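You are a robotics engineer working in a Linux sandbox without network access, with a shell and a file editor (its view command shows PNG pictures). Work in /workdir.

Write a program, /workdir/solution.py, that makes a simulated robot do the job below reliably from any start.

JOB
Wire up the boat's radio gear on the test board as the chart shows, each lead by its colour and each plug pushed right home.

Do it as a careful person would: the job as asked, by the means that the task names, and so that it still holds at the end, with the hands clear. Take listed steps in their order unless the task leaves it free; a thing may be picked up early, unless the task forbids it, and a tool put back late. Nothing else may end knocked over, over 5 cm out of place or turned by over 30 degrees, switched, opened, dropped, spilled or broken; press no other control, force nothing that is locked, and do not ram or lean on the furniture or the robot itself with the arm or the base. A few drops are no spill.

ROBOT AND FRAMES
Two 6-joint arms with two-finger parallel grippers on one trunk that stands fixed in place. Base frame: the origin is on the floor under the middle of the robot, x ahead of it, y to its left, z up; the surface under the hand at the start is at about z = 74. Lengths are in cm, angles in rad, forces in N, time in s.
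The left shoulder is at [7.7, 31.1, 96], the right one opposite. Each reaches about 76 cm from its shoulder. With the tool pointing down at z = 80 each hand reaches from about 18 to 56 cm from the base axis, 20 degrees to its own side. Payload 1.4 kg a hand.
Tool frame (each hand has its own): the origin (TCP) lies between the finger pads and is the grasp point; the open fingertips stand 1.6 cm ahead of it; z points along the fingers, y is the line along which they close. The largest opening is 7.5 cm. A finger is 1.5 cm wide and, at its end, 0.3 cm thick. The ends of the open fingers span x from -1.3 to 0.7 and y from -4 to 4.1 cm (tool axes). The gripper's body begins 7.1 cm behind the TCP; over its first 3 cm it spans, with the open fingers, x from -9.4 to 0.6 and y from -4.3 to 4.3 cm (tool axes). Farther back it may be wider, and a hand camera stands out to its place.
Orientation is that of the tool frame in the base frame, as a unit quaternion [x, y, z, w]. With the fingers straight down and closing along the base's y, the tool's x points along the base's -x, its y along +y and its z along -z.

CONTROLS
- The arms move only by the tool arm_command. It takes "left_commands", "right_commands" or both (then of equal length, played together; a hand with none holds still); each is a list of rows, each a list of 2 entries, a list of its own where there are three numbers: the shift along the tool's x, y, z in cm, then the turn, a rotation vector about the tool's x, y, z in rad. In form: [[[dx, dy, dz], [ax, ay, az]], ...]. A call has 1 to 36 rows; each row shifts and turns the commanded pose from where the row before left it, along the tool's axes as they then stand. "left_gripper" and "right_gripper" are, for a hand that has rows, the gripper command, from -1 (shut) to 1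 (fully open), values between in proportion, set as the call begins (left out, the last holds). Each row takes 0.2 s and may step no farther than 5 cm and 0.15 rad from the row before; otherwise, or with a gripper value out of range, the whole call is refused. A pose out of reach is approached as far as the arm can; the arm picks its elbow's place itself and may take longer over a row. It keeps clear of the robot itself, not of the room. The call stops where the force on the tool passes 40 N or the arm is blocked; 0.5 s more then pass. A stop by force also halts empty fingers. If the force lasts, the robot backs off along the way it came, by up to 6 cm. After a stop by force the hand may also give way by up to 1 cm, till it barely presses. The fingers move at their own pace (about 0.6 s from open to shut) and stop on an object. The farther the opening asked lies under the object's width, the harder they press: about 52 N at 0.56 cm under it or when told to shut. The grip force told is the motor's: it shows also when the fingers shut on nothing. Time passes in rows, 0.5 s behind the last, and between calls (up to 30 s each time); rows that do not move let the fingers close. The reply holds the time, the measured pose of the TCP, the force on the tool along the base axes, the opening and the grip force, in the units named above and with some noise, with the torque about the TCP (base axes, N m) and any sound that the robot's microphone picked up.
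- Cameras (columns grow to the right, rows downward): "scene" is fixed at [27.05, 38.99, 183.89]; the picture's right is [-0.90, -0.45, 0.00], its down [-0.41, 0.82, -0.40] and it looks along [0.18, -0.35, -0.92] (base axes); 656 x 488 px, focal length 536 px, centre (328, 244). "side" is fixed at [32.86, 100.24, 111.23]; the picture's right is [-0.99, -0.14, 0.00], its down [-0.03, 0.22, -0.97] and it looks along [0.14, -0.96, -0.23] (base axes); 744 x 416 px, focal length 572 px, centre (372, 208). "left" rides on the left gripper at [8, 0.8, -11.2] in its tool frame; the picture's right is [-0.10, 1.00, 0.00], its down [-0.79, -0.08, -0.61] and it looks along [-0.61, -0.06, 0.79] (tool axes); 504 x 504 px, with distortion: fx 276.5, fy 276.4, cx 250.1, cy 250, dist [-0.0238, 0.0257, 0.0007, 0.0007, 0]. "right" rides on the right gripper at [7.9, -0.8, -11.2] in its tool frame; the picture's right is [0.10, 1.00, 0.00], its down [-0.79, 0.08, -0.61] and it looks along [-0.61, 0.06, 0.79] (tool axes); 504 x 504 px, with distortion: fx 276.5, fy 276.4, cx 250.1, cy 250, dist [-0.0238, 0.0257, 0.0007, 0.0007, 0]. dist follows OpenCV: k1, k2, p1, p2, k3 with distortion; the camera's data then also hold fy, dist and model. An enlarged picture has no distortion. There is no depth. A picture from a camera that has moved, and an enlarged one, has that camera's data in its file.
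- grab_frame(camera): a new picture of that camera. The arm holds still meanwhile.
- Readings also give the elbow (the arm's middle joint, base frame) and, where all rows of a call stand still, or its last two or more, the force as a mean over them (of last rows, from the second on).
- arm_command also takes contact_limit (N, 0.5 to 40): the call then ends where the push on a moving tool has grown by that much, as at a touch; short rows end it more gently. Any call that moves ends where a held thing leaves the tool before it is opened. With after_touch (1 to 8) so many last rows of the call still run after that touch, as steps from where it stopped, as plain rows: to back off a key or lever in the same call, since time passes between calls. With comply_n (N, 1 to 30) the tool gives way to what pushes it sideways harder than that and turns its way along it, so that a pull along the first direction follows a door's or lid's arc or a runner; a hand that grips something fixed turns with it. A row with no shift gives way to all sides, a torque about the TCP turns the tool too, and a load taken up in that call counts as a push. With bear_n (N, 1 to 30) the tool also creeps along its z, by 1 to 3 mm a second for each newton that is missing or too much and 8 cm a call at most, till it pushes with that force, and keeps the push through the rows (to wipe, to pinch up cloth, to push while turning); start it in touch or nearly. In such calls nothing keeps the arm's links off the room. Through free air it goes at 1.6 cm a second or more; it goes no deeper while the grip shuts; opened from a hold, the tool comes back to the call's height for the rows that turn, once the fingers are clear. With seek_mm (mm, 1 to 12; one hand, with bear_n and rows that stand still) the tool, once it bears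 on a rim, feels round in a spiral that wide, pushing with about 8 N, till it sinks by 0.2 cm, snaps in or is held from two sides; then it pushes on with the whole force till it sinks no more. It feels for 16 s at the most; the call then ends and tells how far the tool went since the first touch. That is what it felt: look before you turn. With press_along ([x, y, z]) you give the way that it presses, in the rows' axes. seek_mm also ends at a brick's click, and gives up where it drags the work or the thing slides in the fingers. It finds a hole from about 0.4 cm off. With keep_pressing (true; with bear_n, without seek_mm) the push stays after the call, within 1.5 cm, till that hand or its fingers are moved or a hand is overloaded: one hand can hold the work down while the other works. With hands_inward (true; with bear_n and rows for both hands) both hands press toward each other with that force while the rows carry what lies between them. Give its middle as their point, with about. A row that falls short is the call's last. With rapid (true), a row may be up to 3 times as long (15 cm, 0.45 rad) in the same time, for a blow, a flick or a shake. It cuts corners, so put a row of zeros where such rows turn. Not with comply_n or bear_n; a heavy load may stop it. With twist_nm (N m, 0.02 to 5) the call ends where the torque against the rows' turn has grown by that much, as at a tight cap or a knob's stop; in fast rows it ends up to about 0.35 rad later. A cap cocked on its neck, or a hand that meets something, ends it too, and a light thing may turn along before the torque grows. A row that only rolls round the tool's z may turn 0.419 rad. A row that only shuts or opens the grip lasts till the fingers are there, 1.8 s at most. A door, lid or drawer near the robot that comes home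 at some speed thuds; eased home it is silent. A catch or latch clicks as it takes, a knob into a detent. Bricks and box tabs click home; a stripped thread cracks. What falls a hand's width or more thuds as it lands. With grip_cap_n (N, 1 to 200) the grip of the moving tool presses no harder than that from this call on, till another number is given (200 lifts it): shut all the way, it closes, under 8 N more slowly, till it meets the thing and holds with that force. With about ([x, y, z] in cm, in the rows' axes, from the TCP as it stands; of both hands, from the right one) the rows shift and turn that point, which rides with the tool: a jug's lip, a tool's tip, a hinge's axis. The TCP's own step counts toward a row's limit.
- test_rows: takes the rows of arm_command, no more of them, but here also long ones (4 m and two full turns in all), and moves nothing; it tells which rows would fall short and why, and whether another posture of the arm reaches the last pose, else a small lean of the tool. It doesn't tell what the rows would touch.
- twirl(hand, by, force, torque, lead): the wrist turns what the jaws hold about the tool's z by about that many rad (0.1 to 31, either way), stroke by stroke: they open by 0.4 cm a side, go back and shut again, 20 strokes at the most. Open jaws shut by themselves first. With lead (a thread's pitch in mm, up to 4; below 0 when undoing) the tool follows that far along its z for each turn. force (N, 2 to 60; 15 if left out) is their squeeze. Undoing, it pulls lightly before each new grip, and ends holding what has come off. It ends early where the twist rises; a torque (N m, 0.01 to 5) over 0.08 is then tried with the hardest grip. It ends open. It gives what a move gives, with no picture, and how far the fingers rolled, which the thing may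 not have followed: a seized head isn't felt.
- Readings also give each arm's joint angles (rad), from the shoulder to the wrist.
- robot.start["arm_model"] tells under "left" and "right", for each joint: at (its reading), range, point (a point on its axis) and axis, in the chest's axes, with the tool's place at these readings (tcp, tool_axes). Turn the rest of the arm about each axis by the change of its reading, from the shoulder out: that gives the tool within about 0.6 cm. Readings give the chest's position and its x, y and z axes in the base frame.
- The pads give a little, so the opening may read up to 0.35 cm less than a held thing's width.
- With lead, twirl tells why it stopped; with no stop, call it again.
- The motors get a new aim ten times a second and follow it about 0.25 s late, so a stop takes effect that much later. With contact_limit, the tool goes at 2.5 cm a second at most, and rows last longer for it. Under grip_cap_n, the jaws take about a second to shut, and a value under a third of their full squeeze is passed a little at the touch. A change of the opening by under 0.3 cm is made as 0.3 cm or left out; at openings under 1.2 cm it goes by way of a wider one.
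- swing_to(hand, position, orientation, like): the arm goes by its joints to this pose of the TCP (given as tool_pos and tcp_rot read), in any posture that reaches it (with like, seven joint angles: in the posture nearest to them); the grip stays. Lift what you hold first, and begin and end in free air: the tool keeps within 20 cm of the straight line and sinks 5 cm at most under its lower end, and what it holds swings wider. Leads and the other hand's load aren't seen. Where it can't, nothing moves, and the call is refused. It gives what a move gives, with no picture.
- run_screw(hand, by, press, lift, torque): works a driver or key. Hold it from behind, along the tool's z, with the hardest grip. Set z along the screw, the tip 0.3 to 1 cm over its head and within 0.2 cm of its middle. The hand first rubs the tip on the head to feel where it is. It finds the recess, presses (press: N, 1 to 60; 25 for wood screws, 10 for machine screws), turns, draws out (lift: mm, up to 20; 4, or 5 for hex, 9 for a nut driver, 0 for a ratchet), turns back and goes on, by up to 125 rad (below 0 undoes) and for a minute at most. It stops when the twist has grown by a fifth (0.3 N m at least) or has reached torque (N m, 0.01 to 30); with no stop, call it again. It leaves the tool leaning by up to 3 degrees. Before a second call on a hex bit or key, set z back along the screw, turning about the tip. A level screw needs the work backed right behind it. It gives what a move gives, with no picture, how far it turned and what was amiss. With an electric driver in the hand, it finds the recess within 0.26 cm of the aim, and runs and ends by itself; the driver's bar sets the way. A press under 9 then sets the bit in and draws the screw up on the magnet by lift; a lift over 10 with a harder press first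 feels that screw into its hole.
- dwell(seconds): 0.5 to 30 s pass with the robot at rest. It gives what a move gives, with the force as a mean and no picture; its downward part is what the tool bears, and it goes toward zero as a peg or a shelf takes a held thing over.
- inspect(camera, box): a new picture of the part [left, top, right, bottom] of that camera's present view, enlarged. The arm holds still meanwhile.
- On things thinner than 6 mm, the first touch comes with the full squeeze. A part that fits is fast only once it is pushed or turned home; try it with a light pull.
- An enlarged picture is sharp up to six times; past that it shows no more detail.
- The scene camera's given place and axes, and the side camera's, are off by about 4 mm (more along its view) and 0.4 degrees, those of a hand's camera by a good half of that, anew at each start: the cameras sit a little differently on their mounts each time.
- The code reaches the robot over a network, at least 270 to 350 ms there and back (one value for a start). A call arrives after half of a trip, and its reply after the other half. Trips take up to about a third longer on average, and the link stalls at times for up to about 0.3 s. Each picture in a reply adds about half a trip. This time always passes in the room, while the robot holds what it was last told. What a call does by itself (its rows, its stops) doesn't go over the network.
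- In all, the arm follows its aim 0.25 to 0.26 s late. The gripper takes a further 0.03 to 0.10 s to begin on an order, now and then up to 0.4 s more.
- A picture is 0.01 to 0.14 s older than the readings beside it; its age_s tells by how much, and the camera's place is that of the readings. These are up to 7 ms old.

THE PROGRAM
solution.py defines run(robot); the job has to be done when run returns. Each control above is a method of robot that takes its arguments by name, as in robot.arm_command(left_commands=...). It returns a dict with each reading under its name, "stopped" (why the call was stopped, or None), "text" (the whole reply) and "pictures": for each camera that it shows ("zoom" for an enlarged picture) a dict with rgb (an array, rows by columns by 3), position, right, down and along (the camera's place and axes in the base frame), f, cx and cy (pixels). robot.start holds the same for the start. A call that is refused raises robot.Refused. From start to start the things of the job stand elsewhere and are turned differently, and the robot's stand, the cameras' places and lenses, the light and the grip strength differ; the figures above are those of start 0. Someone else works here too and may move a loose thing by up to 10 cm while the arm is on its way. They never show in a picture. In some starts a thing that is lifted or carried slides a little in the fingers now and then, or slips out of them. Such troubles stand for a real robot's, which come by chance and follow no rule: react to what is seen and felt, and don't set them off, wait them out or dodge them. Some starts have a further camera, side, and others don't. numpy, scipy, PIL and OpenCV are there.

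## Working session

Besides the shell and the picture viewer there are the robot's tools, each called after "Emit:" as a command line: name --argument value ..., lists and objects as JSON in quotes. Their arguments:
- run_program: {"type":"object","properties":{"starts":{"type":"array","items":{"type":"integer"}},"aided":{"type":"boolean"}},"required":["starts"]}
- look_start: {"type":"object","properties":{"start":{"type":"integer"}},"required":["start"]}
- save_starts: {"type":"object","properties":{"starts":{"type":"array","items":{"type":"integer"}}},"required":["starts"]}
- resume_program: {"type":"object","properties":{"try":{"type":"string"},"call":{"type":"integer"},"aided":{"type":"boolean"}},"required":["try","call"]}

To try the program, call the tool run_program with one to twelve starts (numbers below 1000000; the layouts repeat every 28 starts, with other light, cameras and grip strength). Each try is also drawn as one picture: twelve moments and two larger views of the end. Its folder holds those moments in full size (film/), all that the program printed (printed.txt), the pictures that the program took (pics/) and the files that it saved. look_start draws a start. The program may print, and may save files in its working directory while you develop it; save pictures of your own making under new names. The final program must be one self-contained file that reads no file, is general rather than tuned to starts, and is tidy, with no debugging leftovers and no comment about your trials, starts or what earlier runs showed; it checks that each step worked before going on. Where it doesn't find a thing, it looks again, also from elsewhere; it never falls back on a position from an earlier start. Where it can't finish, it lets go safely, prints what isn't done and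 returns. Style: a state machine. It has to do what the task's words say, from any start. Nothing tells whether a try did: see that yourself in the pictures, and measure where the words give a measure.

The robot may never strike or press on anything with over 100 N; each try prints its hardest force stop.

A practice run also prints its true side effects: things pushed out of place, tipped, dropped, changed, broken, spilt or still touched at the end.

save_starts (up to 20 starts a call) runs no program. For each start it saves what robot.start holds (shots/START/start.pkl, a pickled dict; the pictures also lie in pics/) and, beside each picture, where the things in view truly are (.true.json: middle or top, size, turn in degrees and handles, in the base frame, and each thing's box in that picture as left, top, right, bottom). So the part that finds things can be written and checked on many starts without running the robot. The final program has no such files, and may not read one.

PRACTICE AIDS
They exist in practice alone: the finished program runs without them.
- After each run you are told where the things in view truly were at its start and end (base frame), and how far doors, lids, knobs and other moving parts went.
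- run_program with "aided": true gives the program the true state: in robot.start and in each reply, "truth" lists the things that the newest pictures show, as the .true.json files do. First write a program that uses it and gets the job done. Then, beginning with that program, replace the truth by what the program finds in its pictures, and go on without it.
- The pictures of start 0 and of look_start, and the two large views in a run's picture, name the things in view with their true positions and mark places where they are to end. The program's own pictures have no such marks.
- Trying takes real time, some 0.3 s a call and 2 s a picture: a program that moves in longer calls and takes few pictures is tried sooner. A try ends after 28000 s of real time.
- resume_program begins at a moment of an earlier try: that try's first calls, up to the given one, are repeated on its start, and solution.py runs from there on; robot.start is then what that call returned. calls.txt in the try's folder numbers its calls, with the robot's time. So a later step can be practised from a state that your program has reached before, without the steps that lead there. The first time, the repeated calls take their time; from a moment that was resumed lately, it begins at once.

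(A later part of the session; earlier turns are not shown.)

Emit:
run_program --starts '[134,135,138,132,112,129,130,137]'

```text
start 134: the program ran to its end; ended at 1102 s after 522 calls; force stops 0; side effects: none; picture: runs/043_start134/film.png
truly, at the start (base frame, cm): green lead middle [58.2, 15.9, 74.2]; green plug middle [40.0, 14.3, 74.6], turned 95.0 degrees; green plug middle [76.5, 17.5, 74.6], turned -85.0 degrees; blue lead middle [43.3, -10.0, 74.2]; blue plug middle [43.3, 8.3, 74.6], turned 0.0 degrees; blue plug middle [43.4, -28.3, 74.6], turned -180.0 degrees; yellow lead middle [34.0, -12.5, 74.2]; yellow plug middle [35.0, 8.1, 74.6], turned -3.0 degrees; yellow plug middle [33.1, -33.0, 74.6], turned 177.0 degrees; red lead middle [60.2, -37.9, 74.2]; red plug middle [42.1, -38.6, 74.6], turned 92.0 degrees; red plug middle [78.2, -37.4, 74.6], turned -88.0 degrees; motor clamp middle [36.8, 47.0, 74.5], turned -95.0 degrees; scrap tray middle [38.5, 31.0, 75.4], turned -90.0 degrees; thumb nut middle [42.3, 47.0, 74.8], turned 0.0 degrees; launch hull middle [52.0, 45.0, 79.0], turned -90.0 degrees
truly, at the end (base frame, cm): green lead middle [46.8, 10.2, 76.3]; green plug middle [54.9, 7.1, 77.7], turned -102.0 degrees; green plug middle [56.2, 13.2, 77.7], turned -101.0 degrees; blue lead middle [45.9, 4.0, 76.0]; blue plug middle [52.5, -3.8, 77.7], turned -103.0 degrees; blue plug middle [53.9, 2.2, 77.7], turned -102.0 degrees; yellow lead middle [39.7, -17.9, 75.8]; yellow plug middle [51.2, -8.7, 77.7], turned -101.0 degrees; yellow plug middle [46.3, -31.7, 77.7], turned -102.0 degrees; red lead middle [39.8, -17.1, 76.2]; red plug middle [50.2, -13.6, 77.7], turned 76.0 degrees; red plug middle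 [48.3, -22.2, 77.7], turned 79.0 degrees; scrap tray middle [38.5, 31.0, 75.4], turned -90.0 degrees; launch hull middle [52.0, 45.0, 79.0], turned -90.0 degrees
All eight plugs are home.

start 135: the program ran to its end; ended at 1101 s after 533 calls; force stops 2, the hardest at 40 N; side effects: none; picture: runs/043_start135/film.png
truly, at the start (base frame, cm): green lead middle [54.6, 15.6, 74.2]; green plug middle [36.3, 16.3, 74.6], turned 88.0 degrees; green plug middle [72.9, 14.9, 74.6], turned -92.0 degrees; blue lead middle [42.2, -17.3, 74.2]; blue plug middle [43.0, 1.0, 74.6], turned -2.0 degrees; blue plug middle [41.4, -35.6, 74.6], turned 178.0 degrees; yellow lead middle [36.4, -20.2, 74.2]; yellow plug middle [38.0, 0.4, 74.6], turned -4.0 degrees; yellow plug middle [34.9, -40.7, 74.6], turned 176.0 degrees; red lead middle [52.9, -44.6, 74.2]; red plug middle [34.9, -46.5, 74.6], turned 96.0 degrees; red plug middle [70.9, -42.9, 74.6], turned -84.0 degrees; scrap tray middle [38.5, 26.0, 75.4], turned -90.0 degrees; radio test board middle [52.9, -14.7, 80.2], turned -86.0 degrees
truly, at the end (base frame, cm): green lead middle [37.0, 2.1, 75.8]; green plug middle [46.1, 1.7, 77.7], turned 96.0 degrees; green plug middle [45.5, 7.9, 77.7], turned 90.0 degrees; blue lead middle [38.2, -4.0, 76.1]; blue plug middle [47.0, -9.4, 77.7], turned -85.0 degrees; blue plug middle [46.5, -3.3, 77.7], turned -85.0 degrees; yellow lead middle [39.4, -27.4, 76.0]; yellow plug middle [47.4, -14.5, 77.7], turned 96.0 degrees; yellow plug middle [49.6, -37.8, 77.7], turned 95.0 degrees; red lead middle [38.6, -25.7, 76.6]; red plug middle [47.5, -19.4, 77.7], turned 93.0 degrees; red plug middle [48.4, -28.2, 77.8], turned 98.0 degrees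; motor clamp middle [36.8, 42.0, 74.5], turned -95.0 degrees; scrap tray middle [38.5, 26.3, 75.4], turned -90.0 degrees; thumb nut middle [42.3, 42.0, 74.8], turned 0.0 degrees; launch hull middle [52.0, 40.0, 79.0], turned -90.0 degrees
All eight plugs are home.

start 138: the program ran to its end; ended at 853 s after 416 calls; force stops 0; side effects: none; picture: runs/043_start138/film.png
truly, at the start (base frame, cm): green lead middle [60.6, 20.9, 74.2]; green plug middle [42.5, 23.1, 74.6], turned 83.0 degrees; green plug middle [78.8, 18.6, 74.6], turned -97.0 degrees; blue lead middle [41.1, -14.1, 74.2]; blue plug middle [41.9, 4.2, 74.6], turned -2.0 degrees; blue plug middle [40.4, -32.4, 74.6], turned 178.0 degrees; yellow lead middle [30.7, -8.5, 74.2]; yellow plug middle [33.6, 11.9, 74.6], turned -8.0 degrees; yellow plug middle [28.0, -28.9, 74.6], turned 172.0 degrees; red lead middle [47.4, -44.9, 74.2]; red plug middle [29.5, -42.6, 74.6], turned 82.0 degrees; red plug middle [65.3, -47.4, 74.6], turned -98.0 degrees; radio test board middle [51.0, -11.6, 80.2], turned -91.0 degrees; scrap tray middle [33.5, 31.0, 75.4], turned -90.0 degrees
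truly, at the end (base frame, cm): green lead middle [36.3, 6.6, 75.8]; green plug middle [45.2, 5.5, 77.7], turned -91.0 degrees; green plug middle [45.3, 11.7, 77.7], turned -91.0 degrees; blue lead middle [36.8, 0.8, 76.2]; blue plug middle [45.0, -5.7, 77.7], turned -91.0 degrees; blue plug middle [45.1, 0.5, 77.7], turned -91.0 degrees; yellow lead middle [35.1, -22.0, 75.8]; yellow plug middle [44.7, -10.7, 77.7], turned -91.0 degrees; yellow plug middle [44.1, -34.2, 77.7], turned -92.0 degrees; red lead middle [35.0, -21.1, 76.3]; red plug middle [44.5, -15.7, 77.7], turned 84.0 degrees; red plug middle [44.3, -24.5, 77.8], turned 94.0 degrees; scrap tray middle [33.5, 31.0, 75.4], turned -90.0 degrees; motor clamp middle [31.8, 47.0, 74.5], turned -95.0 degrees; thumb nut middle [37.3, 47.0, 74.8], turned 0.0 degrees; launch hull middle [47.0, 45.0, 79.0], turned -90.0 degrees
All eight plugs are home.

start 132: the program ran to its end; ended at 903 s after 423 calls; force stops 1, the hardest at 40 N; side effects: none; picture: runs/043_start132/film.png
truly, at the start (base frame, cm): green lead middle [54.0, 14.3, 74.2]; green plug middle [35.8, 12.7, 74.6], turned 95.0 degrees; green plug middle [72.2, 15.9, 74.6], turned -85.0 degrees; blue lead middle [43.4, -8.6, 74.2]; blue plug middle [43.4, 9.7, 74.6], turned 0.0 degrees; blue plug middle [43.4, -26.9, 74.6], turned 180.0 degrees; yellow lead middle [38.6, -16.1, 74.2]; yellow plug middle [34.5, 4.1, 74.6], turned 12.0 degrees; yellow plug middle [42.8, -36.2, 74.6], turned -168.0 degrees; red lead middle [61.2, -47.8, 74.2]; red plug middle [43.4, -51.0, 74.6], turned 100.0 degrees; red plug middle [79.0, -44.9, 74.6], turned -80.0 degrees; scrap tray middle [38.5, 26.0, 75.4], turned -90.0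 degrees; radio test board middle [54.9, -14.2, 80.2], turned -83.0 degrees; motor clamp middle [36.8, 42.0, 74.5], turned -95.0 degrees
truly, at the end (base frame, cm): green lead middle [37.0, 2.5, 76.2]; green plug middle [46.7, 1.8, 77.7], turned 98.0 degrees; green plug middle [45.9, 8.0, 77.7], turned 97.0 degrees; blue lead middle [37.9, -6.8, 76.0]; blue plug middle [47.3, -3.1, 77.7], turned -84.0 degrees; blue plug middle [48.1, -9.3, 77.7], turned -83.0 degrees; yellow lead middle [40.8, -26.7, 75.8]; yellow plug middle [48.5, -14.3, 77.7], turned -83.0 degrees; yellow plug middle [51.5, -37.6, 77.7], turned -83.0 degrees; red lead middle [40.3, -24.8, 76.1]; red plug middle [49.2, -19.2, 77.7], turned -83.0 degrees; red plug middle [50.3, -28.0, 77.7], turned -82.0 degrees; motor clamp middle [36.8, 42.0, 74.5], turned -95.0 degrees; scrap tray middle [38.5, 26.0, 75.4], turned -90.0 degrees; thumb nut middle [42.3, 42.0, 74.8], turned 0.0 degrees; launch hull middle [52.0, 40.0, 79.0], turned -90.0 degrees
All eight plugs are home.

start 112: the program ran to its end; ended at 892 s after 427 calls; force stops 0; side effects: none; picture: runs/043_start112/film.png
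truly, at the start (base frame, cm): green lead middle [55.2, 24.0, 74.2]; green plug middle [37.0, 25.7, 74.6], turned 85.0 degrees; green plug middle [73.4, 22.2, 74.6], turned -96.0 degrees; blue lead middle [44.8, -0.6, 74.2]; blue plug middle [45.1, 17.7, 74.6], turned -1.0 degrees; blue plug middle [44.6, -18.9, 74.6], turned 179.0 degrees; yellow lead middle [37.0, -0.7, 74.2]; yellow plug middle [39.1, 19.8, 74.6], turned -6.0 degrees; yellow plug middle [35.1, -21.1, 74.6], turned 174.0 degrees; red lead middle [55.1, -35.0, 74.2]; red plug middle [37.4, -31.5, 74.6], turned 78.0 degrees; red plug middle [72.8, -38.7, 74.6], turned -102.0 degrees; radio test board middle [55.9, -2.4, 80.3], turned -83.0 degrees; scrap tray middle [38.5, 41.0, 75.4], turned -90.0 degrees
truly, at the end (base frame, cm): green lead middle [34.1, 12.7, 76.1]; green plug middle [43.8, 12.9, 77.7], turned -85.0 degrees; green plug middle [42.5, 18.9, 77.7], turned 102.0 degrees; blue lead middle [40.5, -1.2, 76.7]; blue plug middle [46.3, 1.9, 77.7], turned -78.0 degrees; blue plug middle [44.9, 8.0, 77.7], turned -77.0 degrees; yellow lead middle [43.4, -14.3, 76.4]; yellow plug middle [52.3, -25.9, 77.7], turned 106.0 degrees; yellow plug middle [47.2, -3.0, 77.7], turned 102.0 degrees; red lead middle [39.9, -13.2, 75.8]; red plug middle [48.3, -7.9, 77.7], turned -78.0 degrees; red plug middle [50.2, -16.5, 77.7], turned -77.0 degrees; scrap tray middle [38.5, 41.0, 75.4], turned -90.0 degrees; motor clamp middle [36.8, 57.0, 74.5], turned -95.0 degrees; thumb nut middle [42.3, 57.0, 74.8], turned 0.0 degrees; launch hull middle [52.0, 55.0, 79.0], turned -90.0 degrees
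All eight plugs are home.

start 129: the program ran to its end; ended at 810 s after 395 calls; force stops 0; side effects: none; picture: runs/043_start129/film.png
truly, at the start (base frame, cm): green lead middle [52.2, 23.8, 74.2]; green plug middle [34.1, 26.5, 74.6], turned 81.0 degrees; green plug middle [70.3, 21.0, 74.6], turned -99.0 degrees; blue lead middle [40.5, -8.2, 74.2]; blue plug middle [42.3, 10.0, 74.6], turned -6.0 degrees; blue plug middle [38.7, -26.4, 74.6], turned 174.0 degrees; yellow lead middle [31.7, -10.5, 74.2]; yellow plug middle [33.1, 10.0, 74.6], turned -4.0 degrees; yellow plug middle [30.5, -31.1, 74.6], turned 176.0 degrees; red lead middle [56.6, -37.1, 74.2]; red plug middle [38.9, -33.5, 74.6], turned 78.0 degrees; red plug middle [74.3, -40.8, 74.6], turned -102.0 degrees; radio test board middle [51.9, -4.0, 80.2], turned -94.0 degrees; scrap tray middle [33.5, 36.0, 75.4], turned -90.0 degrees
truly, at the end (base frame, cm): green lead middle [37.3, 18.1, 75.9]; green plug middle [46.8, 13.4, 77.7], turned -93.0 degrees; green plug middle [47.3, 19.6, 77.7], turned -94.0 degrees; blue lead middle [38.2, 8.8, 76.0]; blue plug middle [46.2, 2.2, 77.7], turned -94.0 degrees; blue plug middle [46.6, 8.4, 77.7], turned -93.0 degrees; yellow lead middle [35.7, -13.7, 75.8]; yellow plug middle [45.7, -2.8, 77.7], turned -92.0 degrees; yellow plug middle [44.2, -26.2, 77.7], turned -94.0 degrees; red lead middle [36.0, -10.6, 76.1]; red plug middle [45.4, -7.8, 77.7], turned -94.0 degrees; red plug middle [44.9, -16.6, 77.7], turned -68.0 degrees; scrap tray middle [33.5, 36.0, 75.4], turned -90.0 degrees; motor clamp middle [31.8, 52.0, 74.5], turned -95.0 degrees; thumb nut middle [37.3, 52.0, 74.8], turned 0.0 degrees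; launch hull middle [47.0, 50.0, 79.0], turned -90.0 degrees
All eight plugs are home.

start 130: the program ran to its end; ended at 1031 s after 501 calls; force stops 0; side effects: none; picture: runs/043_start130/film.png
truly, at the start (base frame, cm): green lead middle [47.5, 28.8, 74.2]; green plug middle [29.3, 26.8, 74.6], turned 96.0 degrees; green plug middle [65.7, 30.8, 74.6], turned -84.0 degrees; blue lead middle [38.4, -2.6, 74.2]; blue plug middle [37.2, 15.6, 74.6], turned 4.0 degrees; blue plug middle [39.5, -20.9, 74.6], turned -176.0 degrees; yellow lead middle [41.2, 3.0, 74.2]; yellow plug middle [38.0, 23.3, 74.6], turned 9.0 degrees; yellow plug middle [44.6, -17.3, 74.6], turned -171.0 degrees; red lead middle [49.8, -34.6, 74.2]; red plug middle [31.9, -36.4, 74.6], turned 95.0 degrees; red plug middle [67.8, -33.0, 74.6], turned -85.0 degrees; radio test board middle [53.5, -1.5, 80.2], turned -92.0 degrees; scrap tray middle [33.5, 41.0, 75.4], turned -90.0 degrees
truly, at the end (base frame, cm): green lead middle [38.2, 20.5, 76.0]; green plug middle [47.9, 15.7, 77.7], turned -91.0 degrees; green plug middle [47.9, 21.9, 77.7], turned -92.0 degrees; blue lead middle [38.9, 8.1, 76.0]; blue plug middle [47.5, 4.5, 77.7], turned -92.0 degrees; blue plug middle [47.7, 10.7, 77.7], turned -91.0 degrees; yellow lead middle [37.8, -12.1, 76.4]; yellow plug middle [47.1, -0.5, 77.8], turned 90.0 degrees; yellow plug middle [46.4, -23.9, 77.7], turned 88.0 degrees; red lead middle [37.5, -8.6, 76.0]; red plug middle [47.0, -5.4, 77.7], turned -93.0 degrees; red plug middle [46.7, -14.3, 77.7], turned -91.0 degrees; scrap tray middle [33.5, 41.0, 75.4], turned -90.0 degrees; motor clamp middle [31.8, 57.0, 74.5], turned -95.0 degrees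; launch hull middle [47.0, 55.0, 79.0], turned -90.0 degrees; thumb nut middle [37.3, 57.0, 74.8], turned 0.0 degrees
All eight plugs are home.

start 137: the program ran to its end; ended at 1075 s after 542 calls; force stops 0; side effects: none; picture: runs/043_start137/film.png
truly, at the start (base frame, cm): green lead middle [61.5, 25.1, 74.3]; green plug middle [43.2, 25.1, 74.6], turned 90.0 degrees; green plug middle [79.8, 25.2, 74.6], turned -90.0 degrees; blue lead middle [38.9, -11.1, 74.2]; blue plug middle [35.1, 6.8, 74.6], turned 12.0 degrees; blue plug middle [42.7, -29.0, 74.6], turned -168.0 degrees; yellow lead middle [34.5, 6.7, 74.2]; yellow plug middle [35.0, 27.3, 74.6], turned -1.0 degrees; yellow plug middle [34.2, -13.9, 74.6], turned 179.0 degrees; red lead middle [51.1, -34.9, 74.2]; red plug middle [33.1, -32.4, 74.6], turned 82.0 degrees; red plug middle [68.9, -37.5, 74.6], turned -98.0 degrees; radio test board middle [54.4, 0.7, 80.4], turned -91.0 degrees; scrap tray middle [33.5, 41.0, 75.4], turned -90.0 degrees
truly, at the end (base frame, cm): green lead middle [41.8, 19.3, 77.9]; green plug middle [48.4, 24.5, 77.7], turned -91.0 degrees; green plug middle [48.4, 18.3, 77.7], turned -89.0 degrees; blue lead middle [44.2, 9.2, 75.7]; blue plug middle [48.3, 13.3, 77.7], turned 89.0 degrees; blue plug middle [48.2, 7.1, 77.7], turned -91.0 degrees; yellow lead middle [38.4, -9.3, 75.6]; yellow plug middle [47.6, 2.0, 77.7], turned -90.0 degrees; yellow plug middle [47.6, -21.4, 77.7], turned -91.0 degrees; red lead middle [38.4, -6.9, 75.9]; red plug middle [47.7, -3.0, 77.7], turned -89.0 degrees; red plug middle [47.8, -11.8, 77.7], turned -90.0 degrees; scrap tray middle [33.5, 41.0, 75.4], turned -90.0 degrees; motor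 clamp middle [31.8, 57.0, 74.5], turned -95.0 degrees; launch hull middle [47.0, 55.0, 79.0], turned -90.0 degrees; thumb nut middle [37.3, 57.0, 74.8], turned 0.0 degrees
All eight plugs are home.
```

```bash
cd /workdir; ls; wc -l src/*.py
```

```text
__pycache__
build.sh
dev
pics
runs
shots
solution.py
src
start0
v
  186 src/a_geometry.py
  613 src/b_vision.py
  203 src/c_arms.py
  431 src/d_plan.py
  450 src/e_job.py
 1883 total
```

```bash
cd /workdir; cat build.sh; cat src/a_geometry.py
```

```text
#!/bin/bash
# build.sh [final] | [RESUME_PKL]
cd /workdir
if [ "$1" = final ]; then cat src/*.py | grep -v '# dev$' > solution.py
else (cat src/*.py; echo "DEV_RESUME='$1'; DEV_FULL=${FULL:-False}; DEV_PEEK=${PEEK:-False}"; cat dev/draw.py dev/wrap.py $EXTRA) > solution.py; fi
python -m py_compile solution.py
"""Wires the radio gear on the test board: finds the board and the leads with the hand
cameras, takes each plug, and pushes it home while the other hand holds the board down."""
from dataclasses import dataclass, replace
from itertools import product

import cv2
import numpy as np
from scipy import ndimage
from scipy.optimize import least_squares
from scipy.spatial.transform import Rotation

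# ---------------------------------------------------------------------------- the things
# Board frame: origin on the table under the middle of the socket face, x into the board,
# y to the left, z up. Lengths are in cm, angles in rad, forces in N.
TABLE_HEIGHT = 74.0
BOARD_BOXES = np.array([              # least and greatest corner
    [0, -26.5, 0.3, 10.0, 26.5, 2.1],     # wooden base
    [0, 20.85, 2.1, 7.5, 25.7, 7.05],     # servo
    [0, 9.7, 2.1, 6.6, 19.4, 6.6],        # receiver
    [0, -6.6, 2.1, 7.5, 8.1, 7.0],        # controller
    [0, -18.05, 2.1, 7.0, -8.1, 6.8],     # battery
    [0, -25.75, 2.1, 7.5, -19.8, 6.5]])   # motor
BOARD_FITTINGS = np.array([
    [5.0, 21.0, 7.0, 7.5, 25.5, 8.3],     # servo horn
    [4.7, 10.5, 6.6, 6.3, 13.5, 12.5],    # aerial
    [4.0, -3.0, 7.0, 7.5, 4.5, 8.2],      # cooling fins
    [3.2, -24.2, 6.5, 10.0, -21.4, 9.4]])  # motor can
SOCKET_HEIGHT = 3.7
RING_RADIUS = 0.611
CHART = {                             # each lead's two sockets, by their y
    'blue': (12.0, 5.8),                  # receiver THROTTLE, controller SIGNAL
    'yellow': (0.8, -22.65),              # controller MOTOR, motor INPUT
    'green': (23.2, 17.0),                # servo INPUT, receiver RUDDER
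    'red': (-4.2, -13.05)}                # controller BATTERY, battery OUTPUT
PIN_LENGTH = {'yellow': 1.0, 'blue': 1.4, 'green': 1.4, 'red': 1.0}
CORD_LENGTH = {'yellow': 37.0, 'blue': 32.0, 'green': 32.0, 'red': 32.0}
BODY_LENGTH, BODY_RADIUS, RELIEF_LENGTH, CORD_RADIUS = 2.7, 0.6, 0.9, 0.19

# Colours as (log brightness, log red/green, log blue/green), relative to the table's.
LEAD_SHADES = {'yellow': (0.25, -1.1), 'blue': (-0.5, 0.8), 'green': (-0.7, -0.45),
               'red': (1.25, -0.03)}
BOARD_SHADES = np.array([             # each box's sides, each box's top, then the table
    [-0.92, 0.23, -0.37], [-1.3, 0.02, -0.02], [-1.0, 0, 0], [-1.1, 0.6, -0.05],
    [-1.14, -0.16, 0.33], [-1.27, -0.13, -0.15],
    [-0.6, 0.19, -0.29], [-0.6, 0, 0.03], [-0.27, -0.04, 0.07], [-0.66, 0.85, -0.09],
    [-0.54, -0.49, 0.59], [-0.8, -0.28, -0.25], [-0.25, 0, 0]])
SHADE_WEIGHTS = np.array([0.35, 1, 1])

# ---------------------------------------------------------------------------- the robot
SIDES = {'left': 1, 'right': -1}
JOINT_MIN = np.array([-2.583, -1.536, 0.035, -1.536, 0.035, -2.059])
JOINT_MAX = np.array([3.019, 2.059, 3.054, 1.536, 3.107, 2.059])
JOINT_STIFFNESS = np.array([8000, 8000, 8000, 1000, 1000, 1000.0])      # N cm / rad
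UPPER_ARM, FOREARM, FOREARM_BEND = 26.4, 25.224, np.arctan2(6, 24.5)
FULL_OPENING = 7.5
FINGER_HEEL = np.array([0.7, 0, 1.6])     # lowest corner of the fingers when they lean forward
FINGER_SECTIONS = [(1.6, -0.8, 0.3), (-1, -2.7, 0.95), (-3, -4.2, 1.8),      # z, front x,
                   (-5.3, -6.8, 2.6), (-7, -9.4, 2.6)]                       # thickness
STAND_CORNER = np.array([14.0, 85.5])      # x and z of the front top edge of the robot's stand
HAND_EXTREMES = np.array([[8, 0, -11.2, 2.5], [-4.4, 0, -16.6, 5], [-9.4, 4.3, -8, 0.5],
                          [-9.4, -4.3, -8, 0.5]])     # camera, wrist, body: centre and radius
SKEW_PIVOT = np.array([0, 0, -5.0])       # the readings' angular error turns about here

EX, EY, UP = np.eye(3)
rad = np.radians


# ---------------------------------------------------------------------------- geometry
def unit(v):
    return v / np.maximum(np.linalg.norm(v, axis=-1, keepdims=True), 1e-9)


def wrap(angle):
    return (angle + np.pi) % (2 * np.pi) - np.pi


def direction(yaw, rise=0.0):
    return np.array([np.cos(yaw) * np.cos(rise), np.sin(yaw) * np.cos(rise), np.sin(rise)])


def frame(origin=(0, 0, 0), axes=np.eye(3)):
    pose = np.eye(4)
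    pose[:3, :3], pose[:3, 3] = axes, origin
    return pose


def turned(rotation_vector):
    return frame(axes=cv2.Rodrigues(np.asarray(rotation_vector, float))[0])


def inverse(pose):
    return frame(-pose[:3, 3] @ pose[:3, :3], pose[:3, :3].T)


def apply(pose, points):
    return np.asarray(points, float) @ pose[:3, :3].T + pose[:3, 3]


def rotation_of(pose):
    return Rotation.from_matrix(pose[:3, :3]).as_rotvec()


def on_table(x, y, yaw):
    return frame([x, y, TABLE_HEIGHT]) @ turned(UP * yaw)


def hand_pose(point, yaw, pitch, roll=0.0, tool_point=(0, 0, 0)):
    """The fingers point down, lean forward by pitch and sideways by roll, head along yaw,
    and have tool_point at point."""
    return (frame(point) @ turned(UP * yaw) @ turned(EX * roll) @ turned(EY * (np.pi - pitch))
            @ frame(-np.asarray(tool_point, float)))


def between(start, end, share):
    """The pose part of the way along the straight line from start to end."""
    pose = start @ turned(share * rotation_of(inverse(start) @ end))
    pose[:3, 3] = (1 - share) * start[:3, 3] + share * end[:3, 3]
    return pose


def robust(errors):
    """Residuals for least squares in which outliers count little."""
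    return np.sign(errors) * np.sqrt(np.log1p(errors ** 2))


def best_fit(residuals, start, scale=1.0):
    """Least squares from a start, for unknowns that may be off by about `scale`."""
    start = np.asarray(start, float)
    step = least_squares(lambda step: residuals(start + step * scale), np.zeros(len(start))).x
    return start + step * scale


# ---------------------------------------------------------------------------- kinematics
def tool_pose(side, joints):
    sign = SIDES[side]
    out = direction(-sign * joints[0])
    across = np.cross(UP, out)

    def link(angle):
        return np.sin(angle) * out + np.cos(angle) * UP

    last = link(joints[1:4].sum())
    wrist = (np.array([6, 30 * sign, 96]) + 2 * out + UPPER_ARM * link(joints[1])
             + FOREARM * link(joints[1] + joints[2] - FOREARM_BEND) + 7.4 * last)
    z = np.sin(joints[4]) * last - sign * np.cos(joints[4]) * across
    level = np.cross(across, last)
    x = np.cos(joints[5]) * level - sign * np.sin(joints[5]) * np.cross(z, level)
    return frame(wrist + 4.4 * x + 16.63 * z, np.stack([x, np.cross(z, x), z], 1))


def joints_for(side, pose):
    """Joint angles for a tool pose; beyond the arm's length they fall outside their range."""
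    sign = SIDES[side]
    x, z = pose[:3, 0], pose[:3, 2]
    wrist = pose[:3, 3] - 4.4 * x - 16.63 * z - [6, 30 * sign, 96]
    bearing = np.arctan2(wrist[1], wrist[0])
    out = direction(bearing)
    across = np.array([-out[1], out[0], 0])
    last = unit(z - (z @ across) * across)
    ahead, high = (wrist - 7.4 * last) @ out - 2, (wrist - 7.4 * last)[2]
    cosine = (ahead ** 2 + high ** 2 - UPPER_ARM ** 2 - FOREARM ** 2) / (2 * UPPER_ARM * FOREARM)
    bend = np.arccos(np.clip(cosine, -1, 1))
    shoulder = np.arctan2(ahead, high) - np.arctan2(FOREARM * np.sin(bend),
                                                    UPPER_ARM + FOREARM * np.cos(bend))
    elbow = bend + FOREARM_BEND
    tilt = np.arctan2(last @ out, last[2]) % (2 * np.pi) - shoulder - elbow
    level = last[2] * out - (last @ out) * UP
    roll = np.arctan2(np.linalg.det([level, x, z]), level @ x)
    return np.array([-sign * bearing, shoulder, elbow, tilt,
                     np.arccos(np.clip(-sign * (z @ across), -1, 1)), -sign * roll])


def joint_margin(joints):
    """How far the joints are from their limits and the elbow from being straight."""
    return min((joints - JOINT_MIN).min(), (JOINT_MAX - joints).min(),
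               (joints[2] - FOREARM_BEND - 0.2) / 2)


def deflection(side, joints, tool_point, force):
    """How far the soft joints have to be aimed beyond their place to exert a force."""
    place = apply(tool_pose(side, joints), tool_point)
    torques = [(apply(tool_pose(side, joints + 1e-5 * axis), tool_point) - place) @ force / 1e-5
               for axis in np.eye(6)]
    return np.array(torques) / JOINT_STIFFNESS
```

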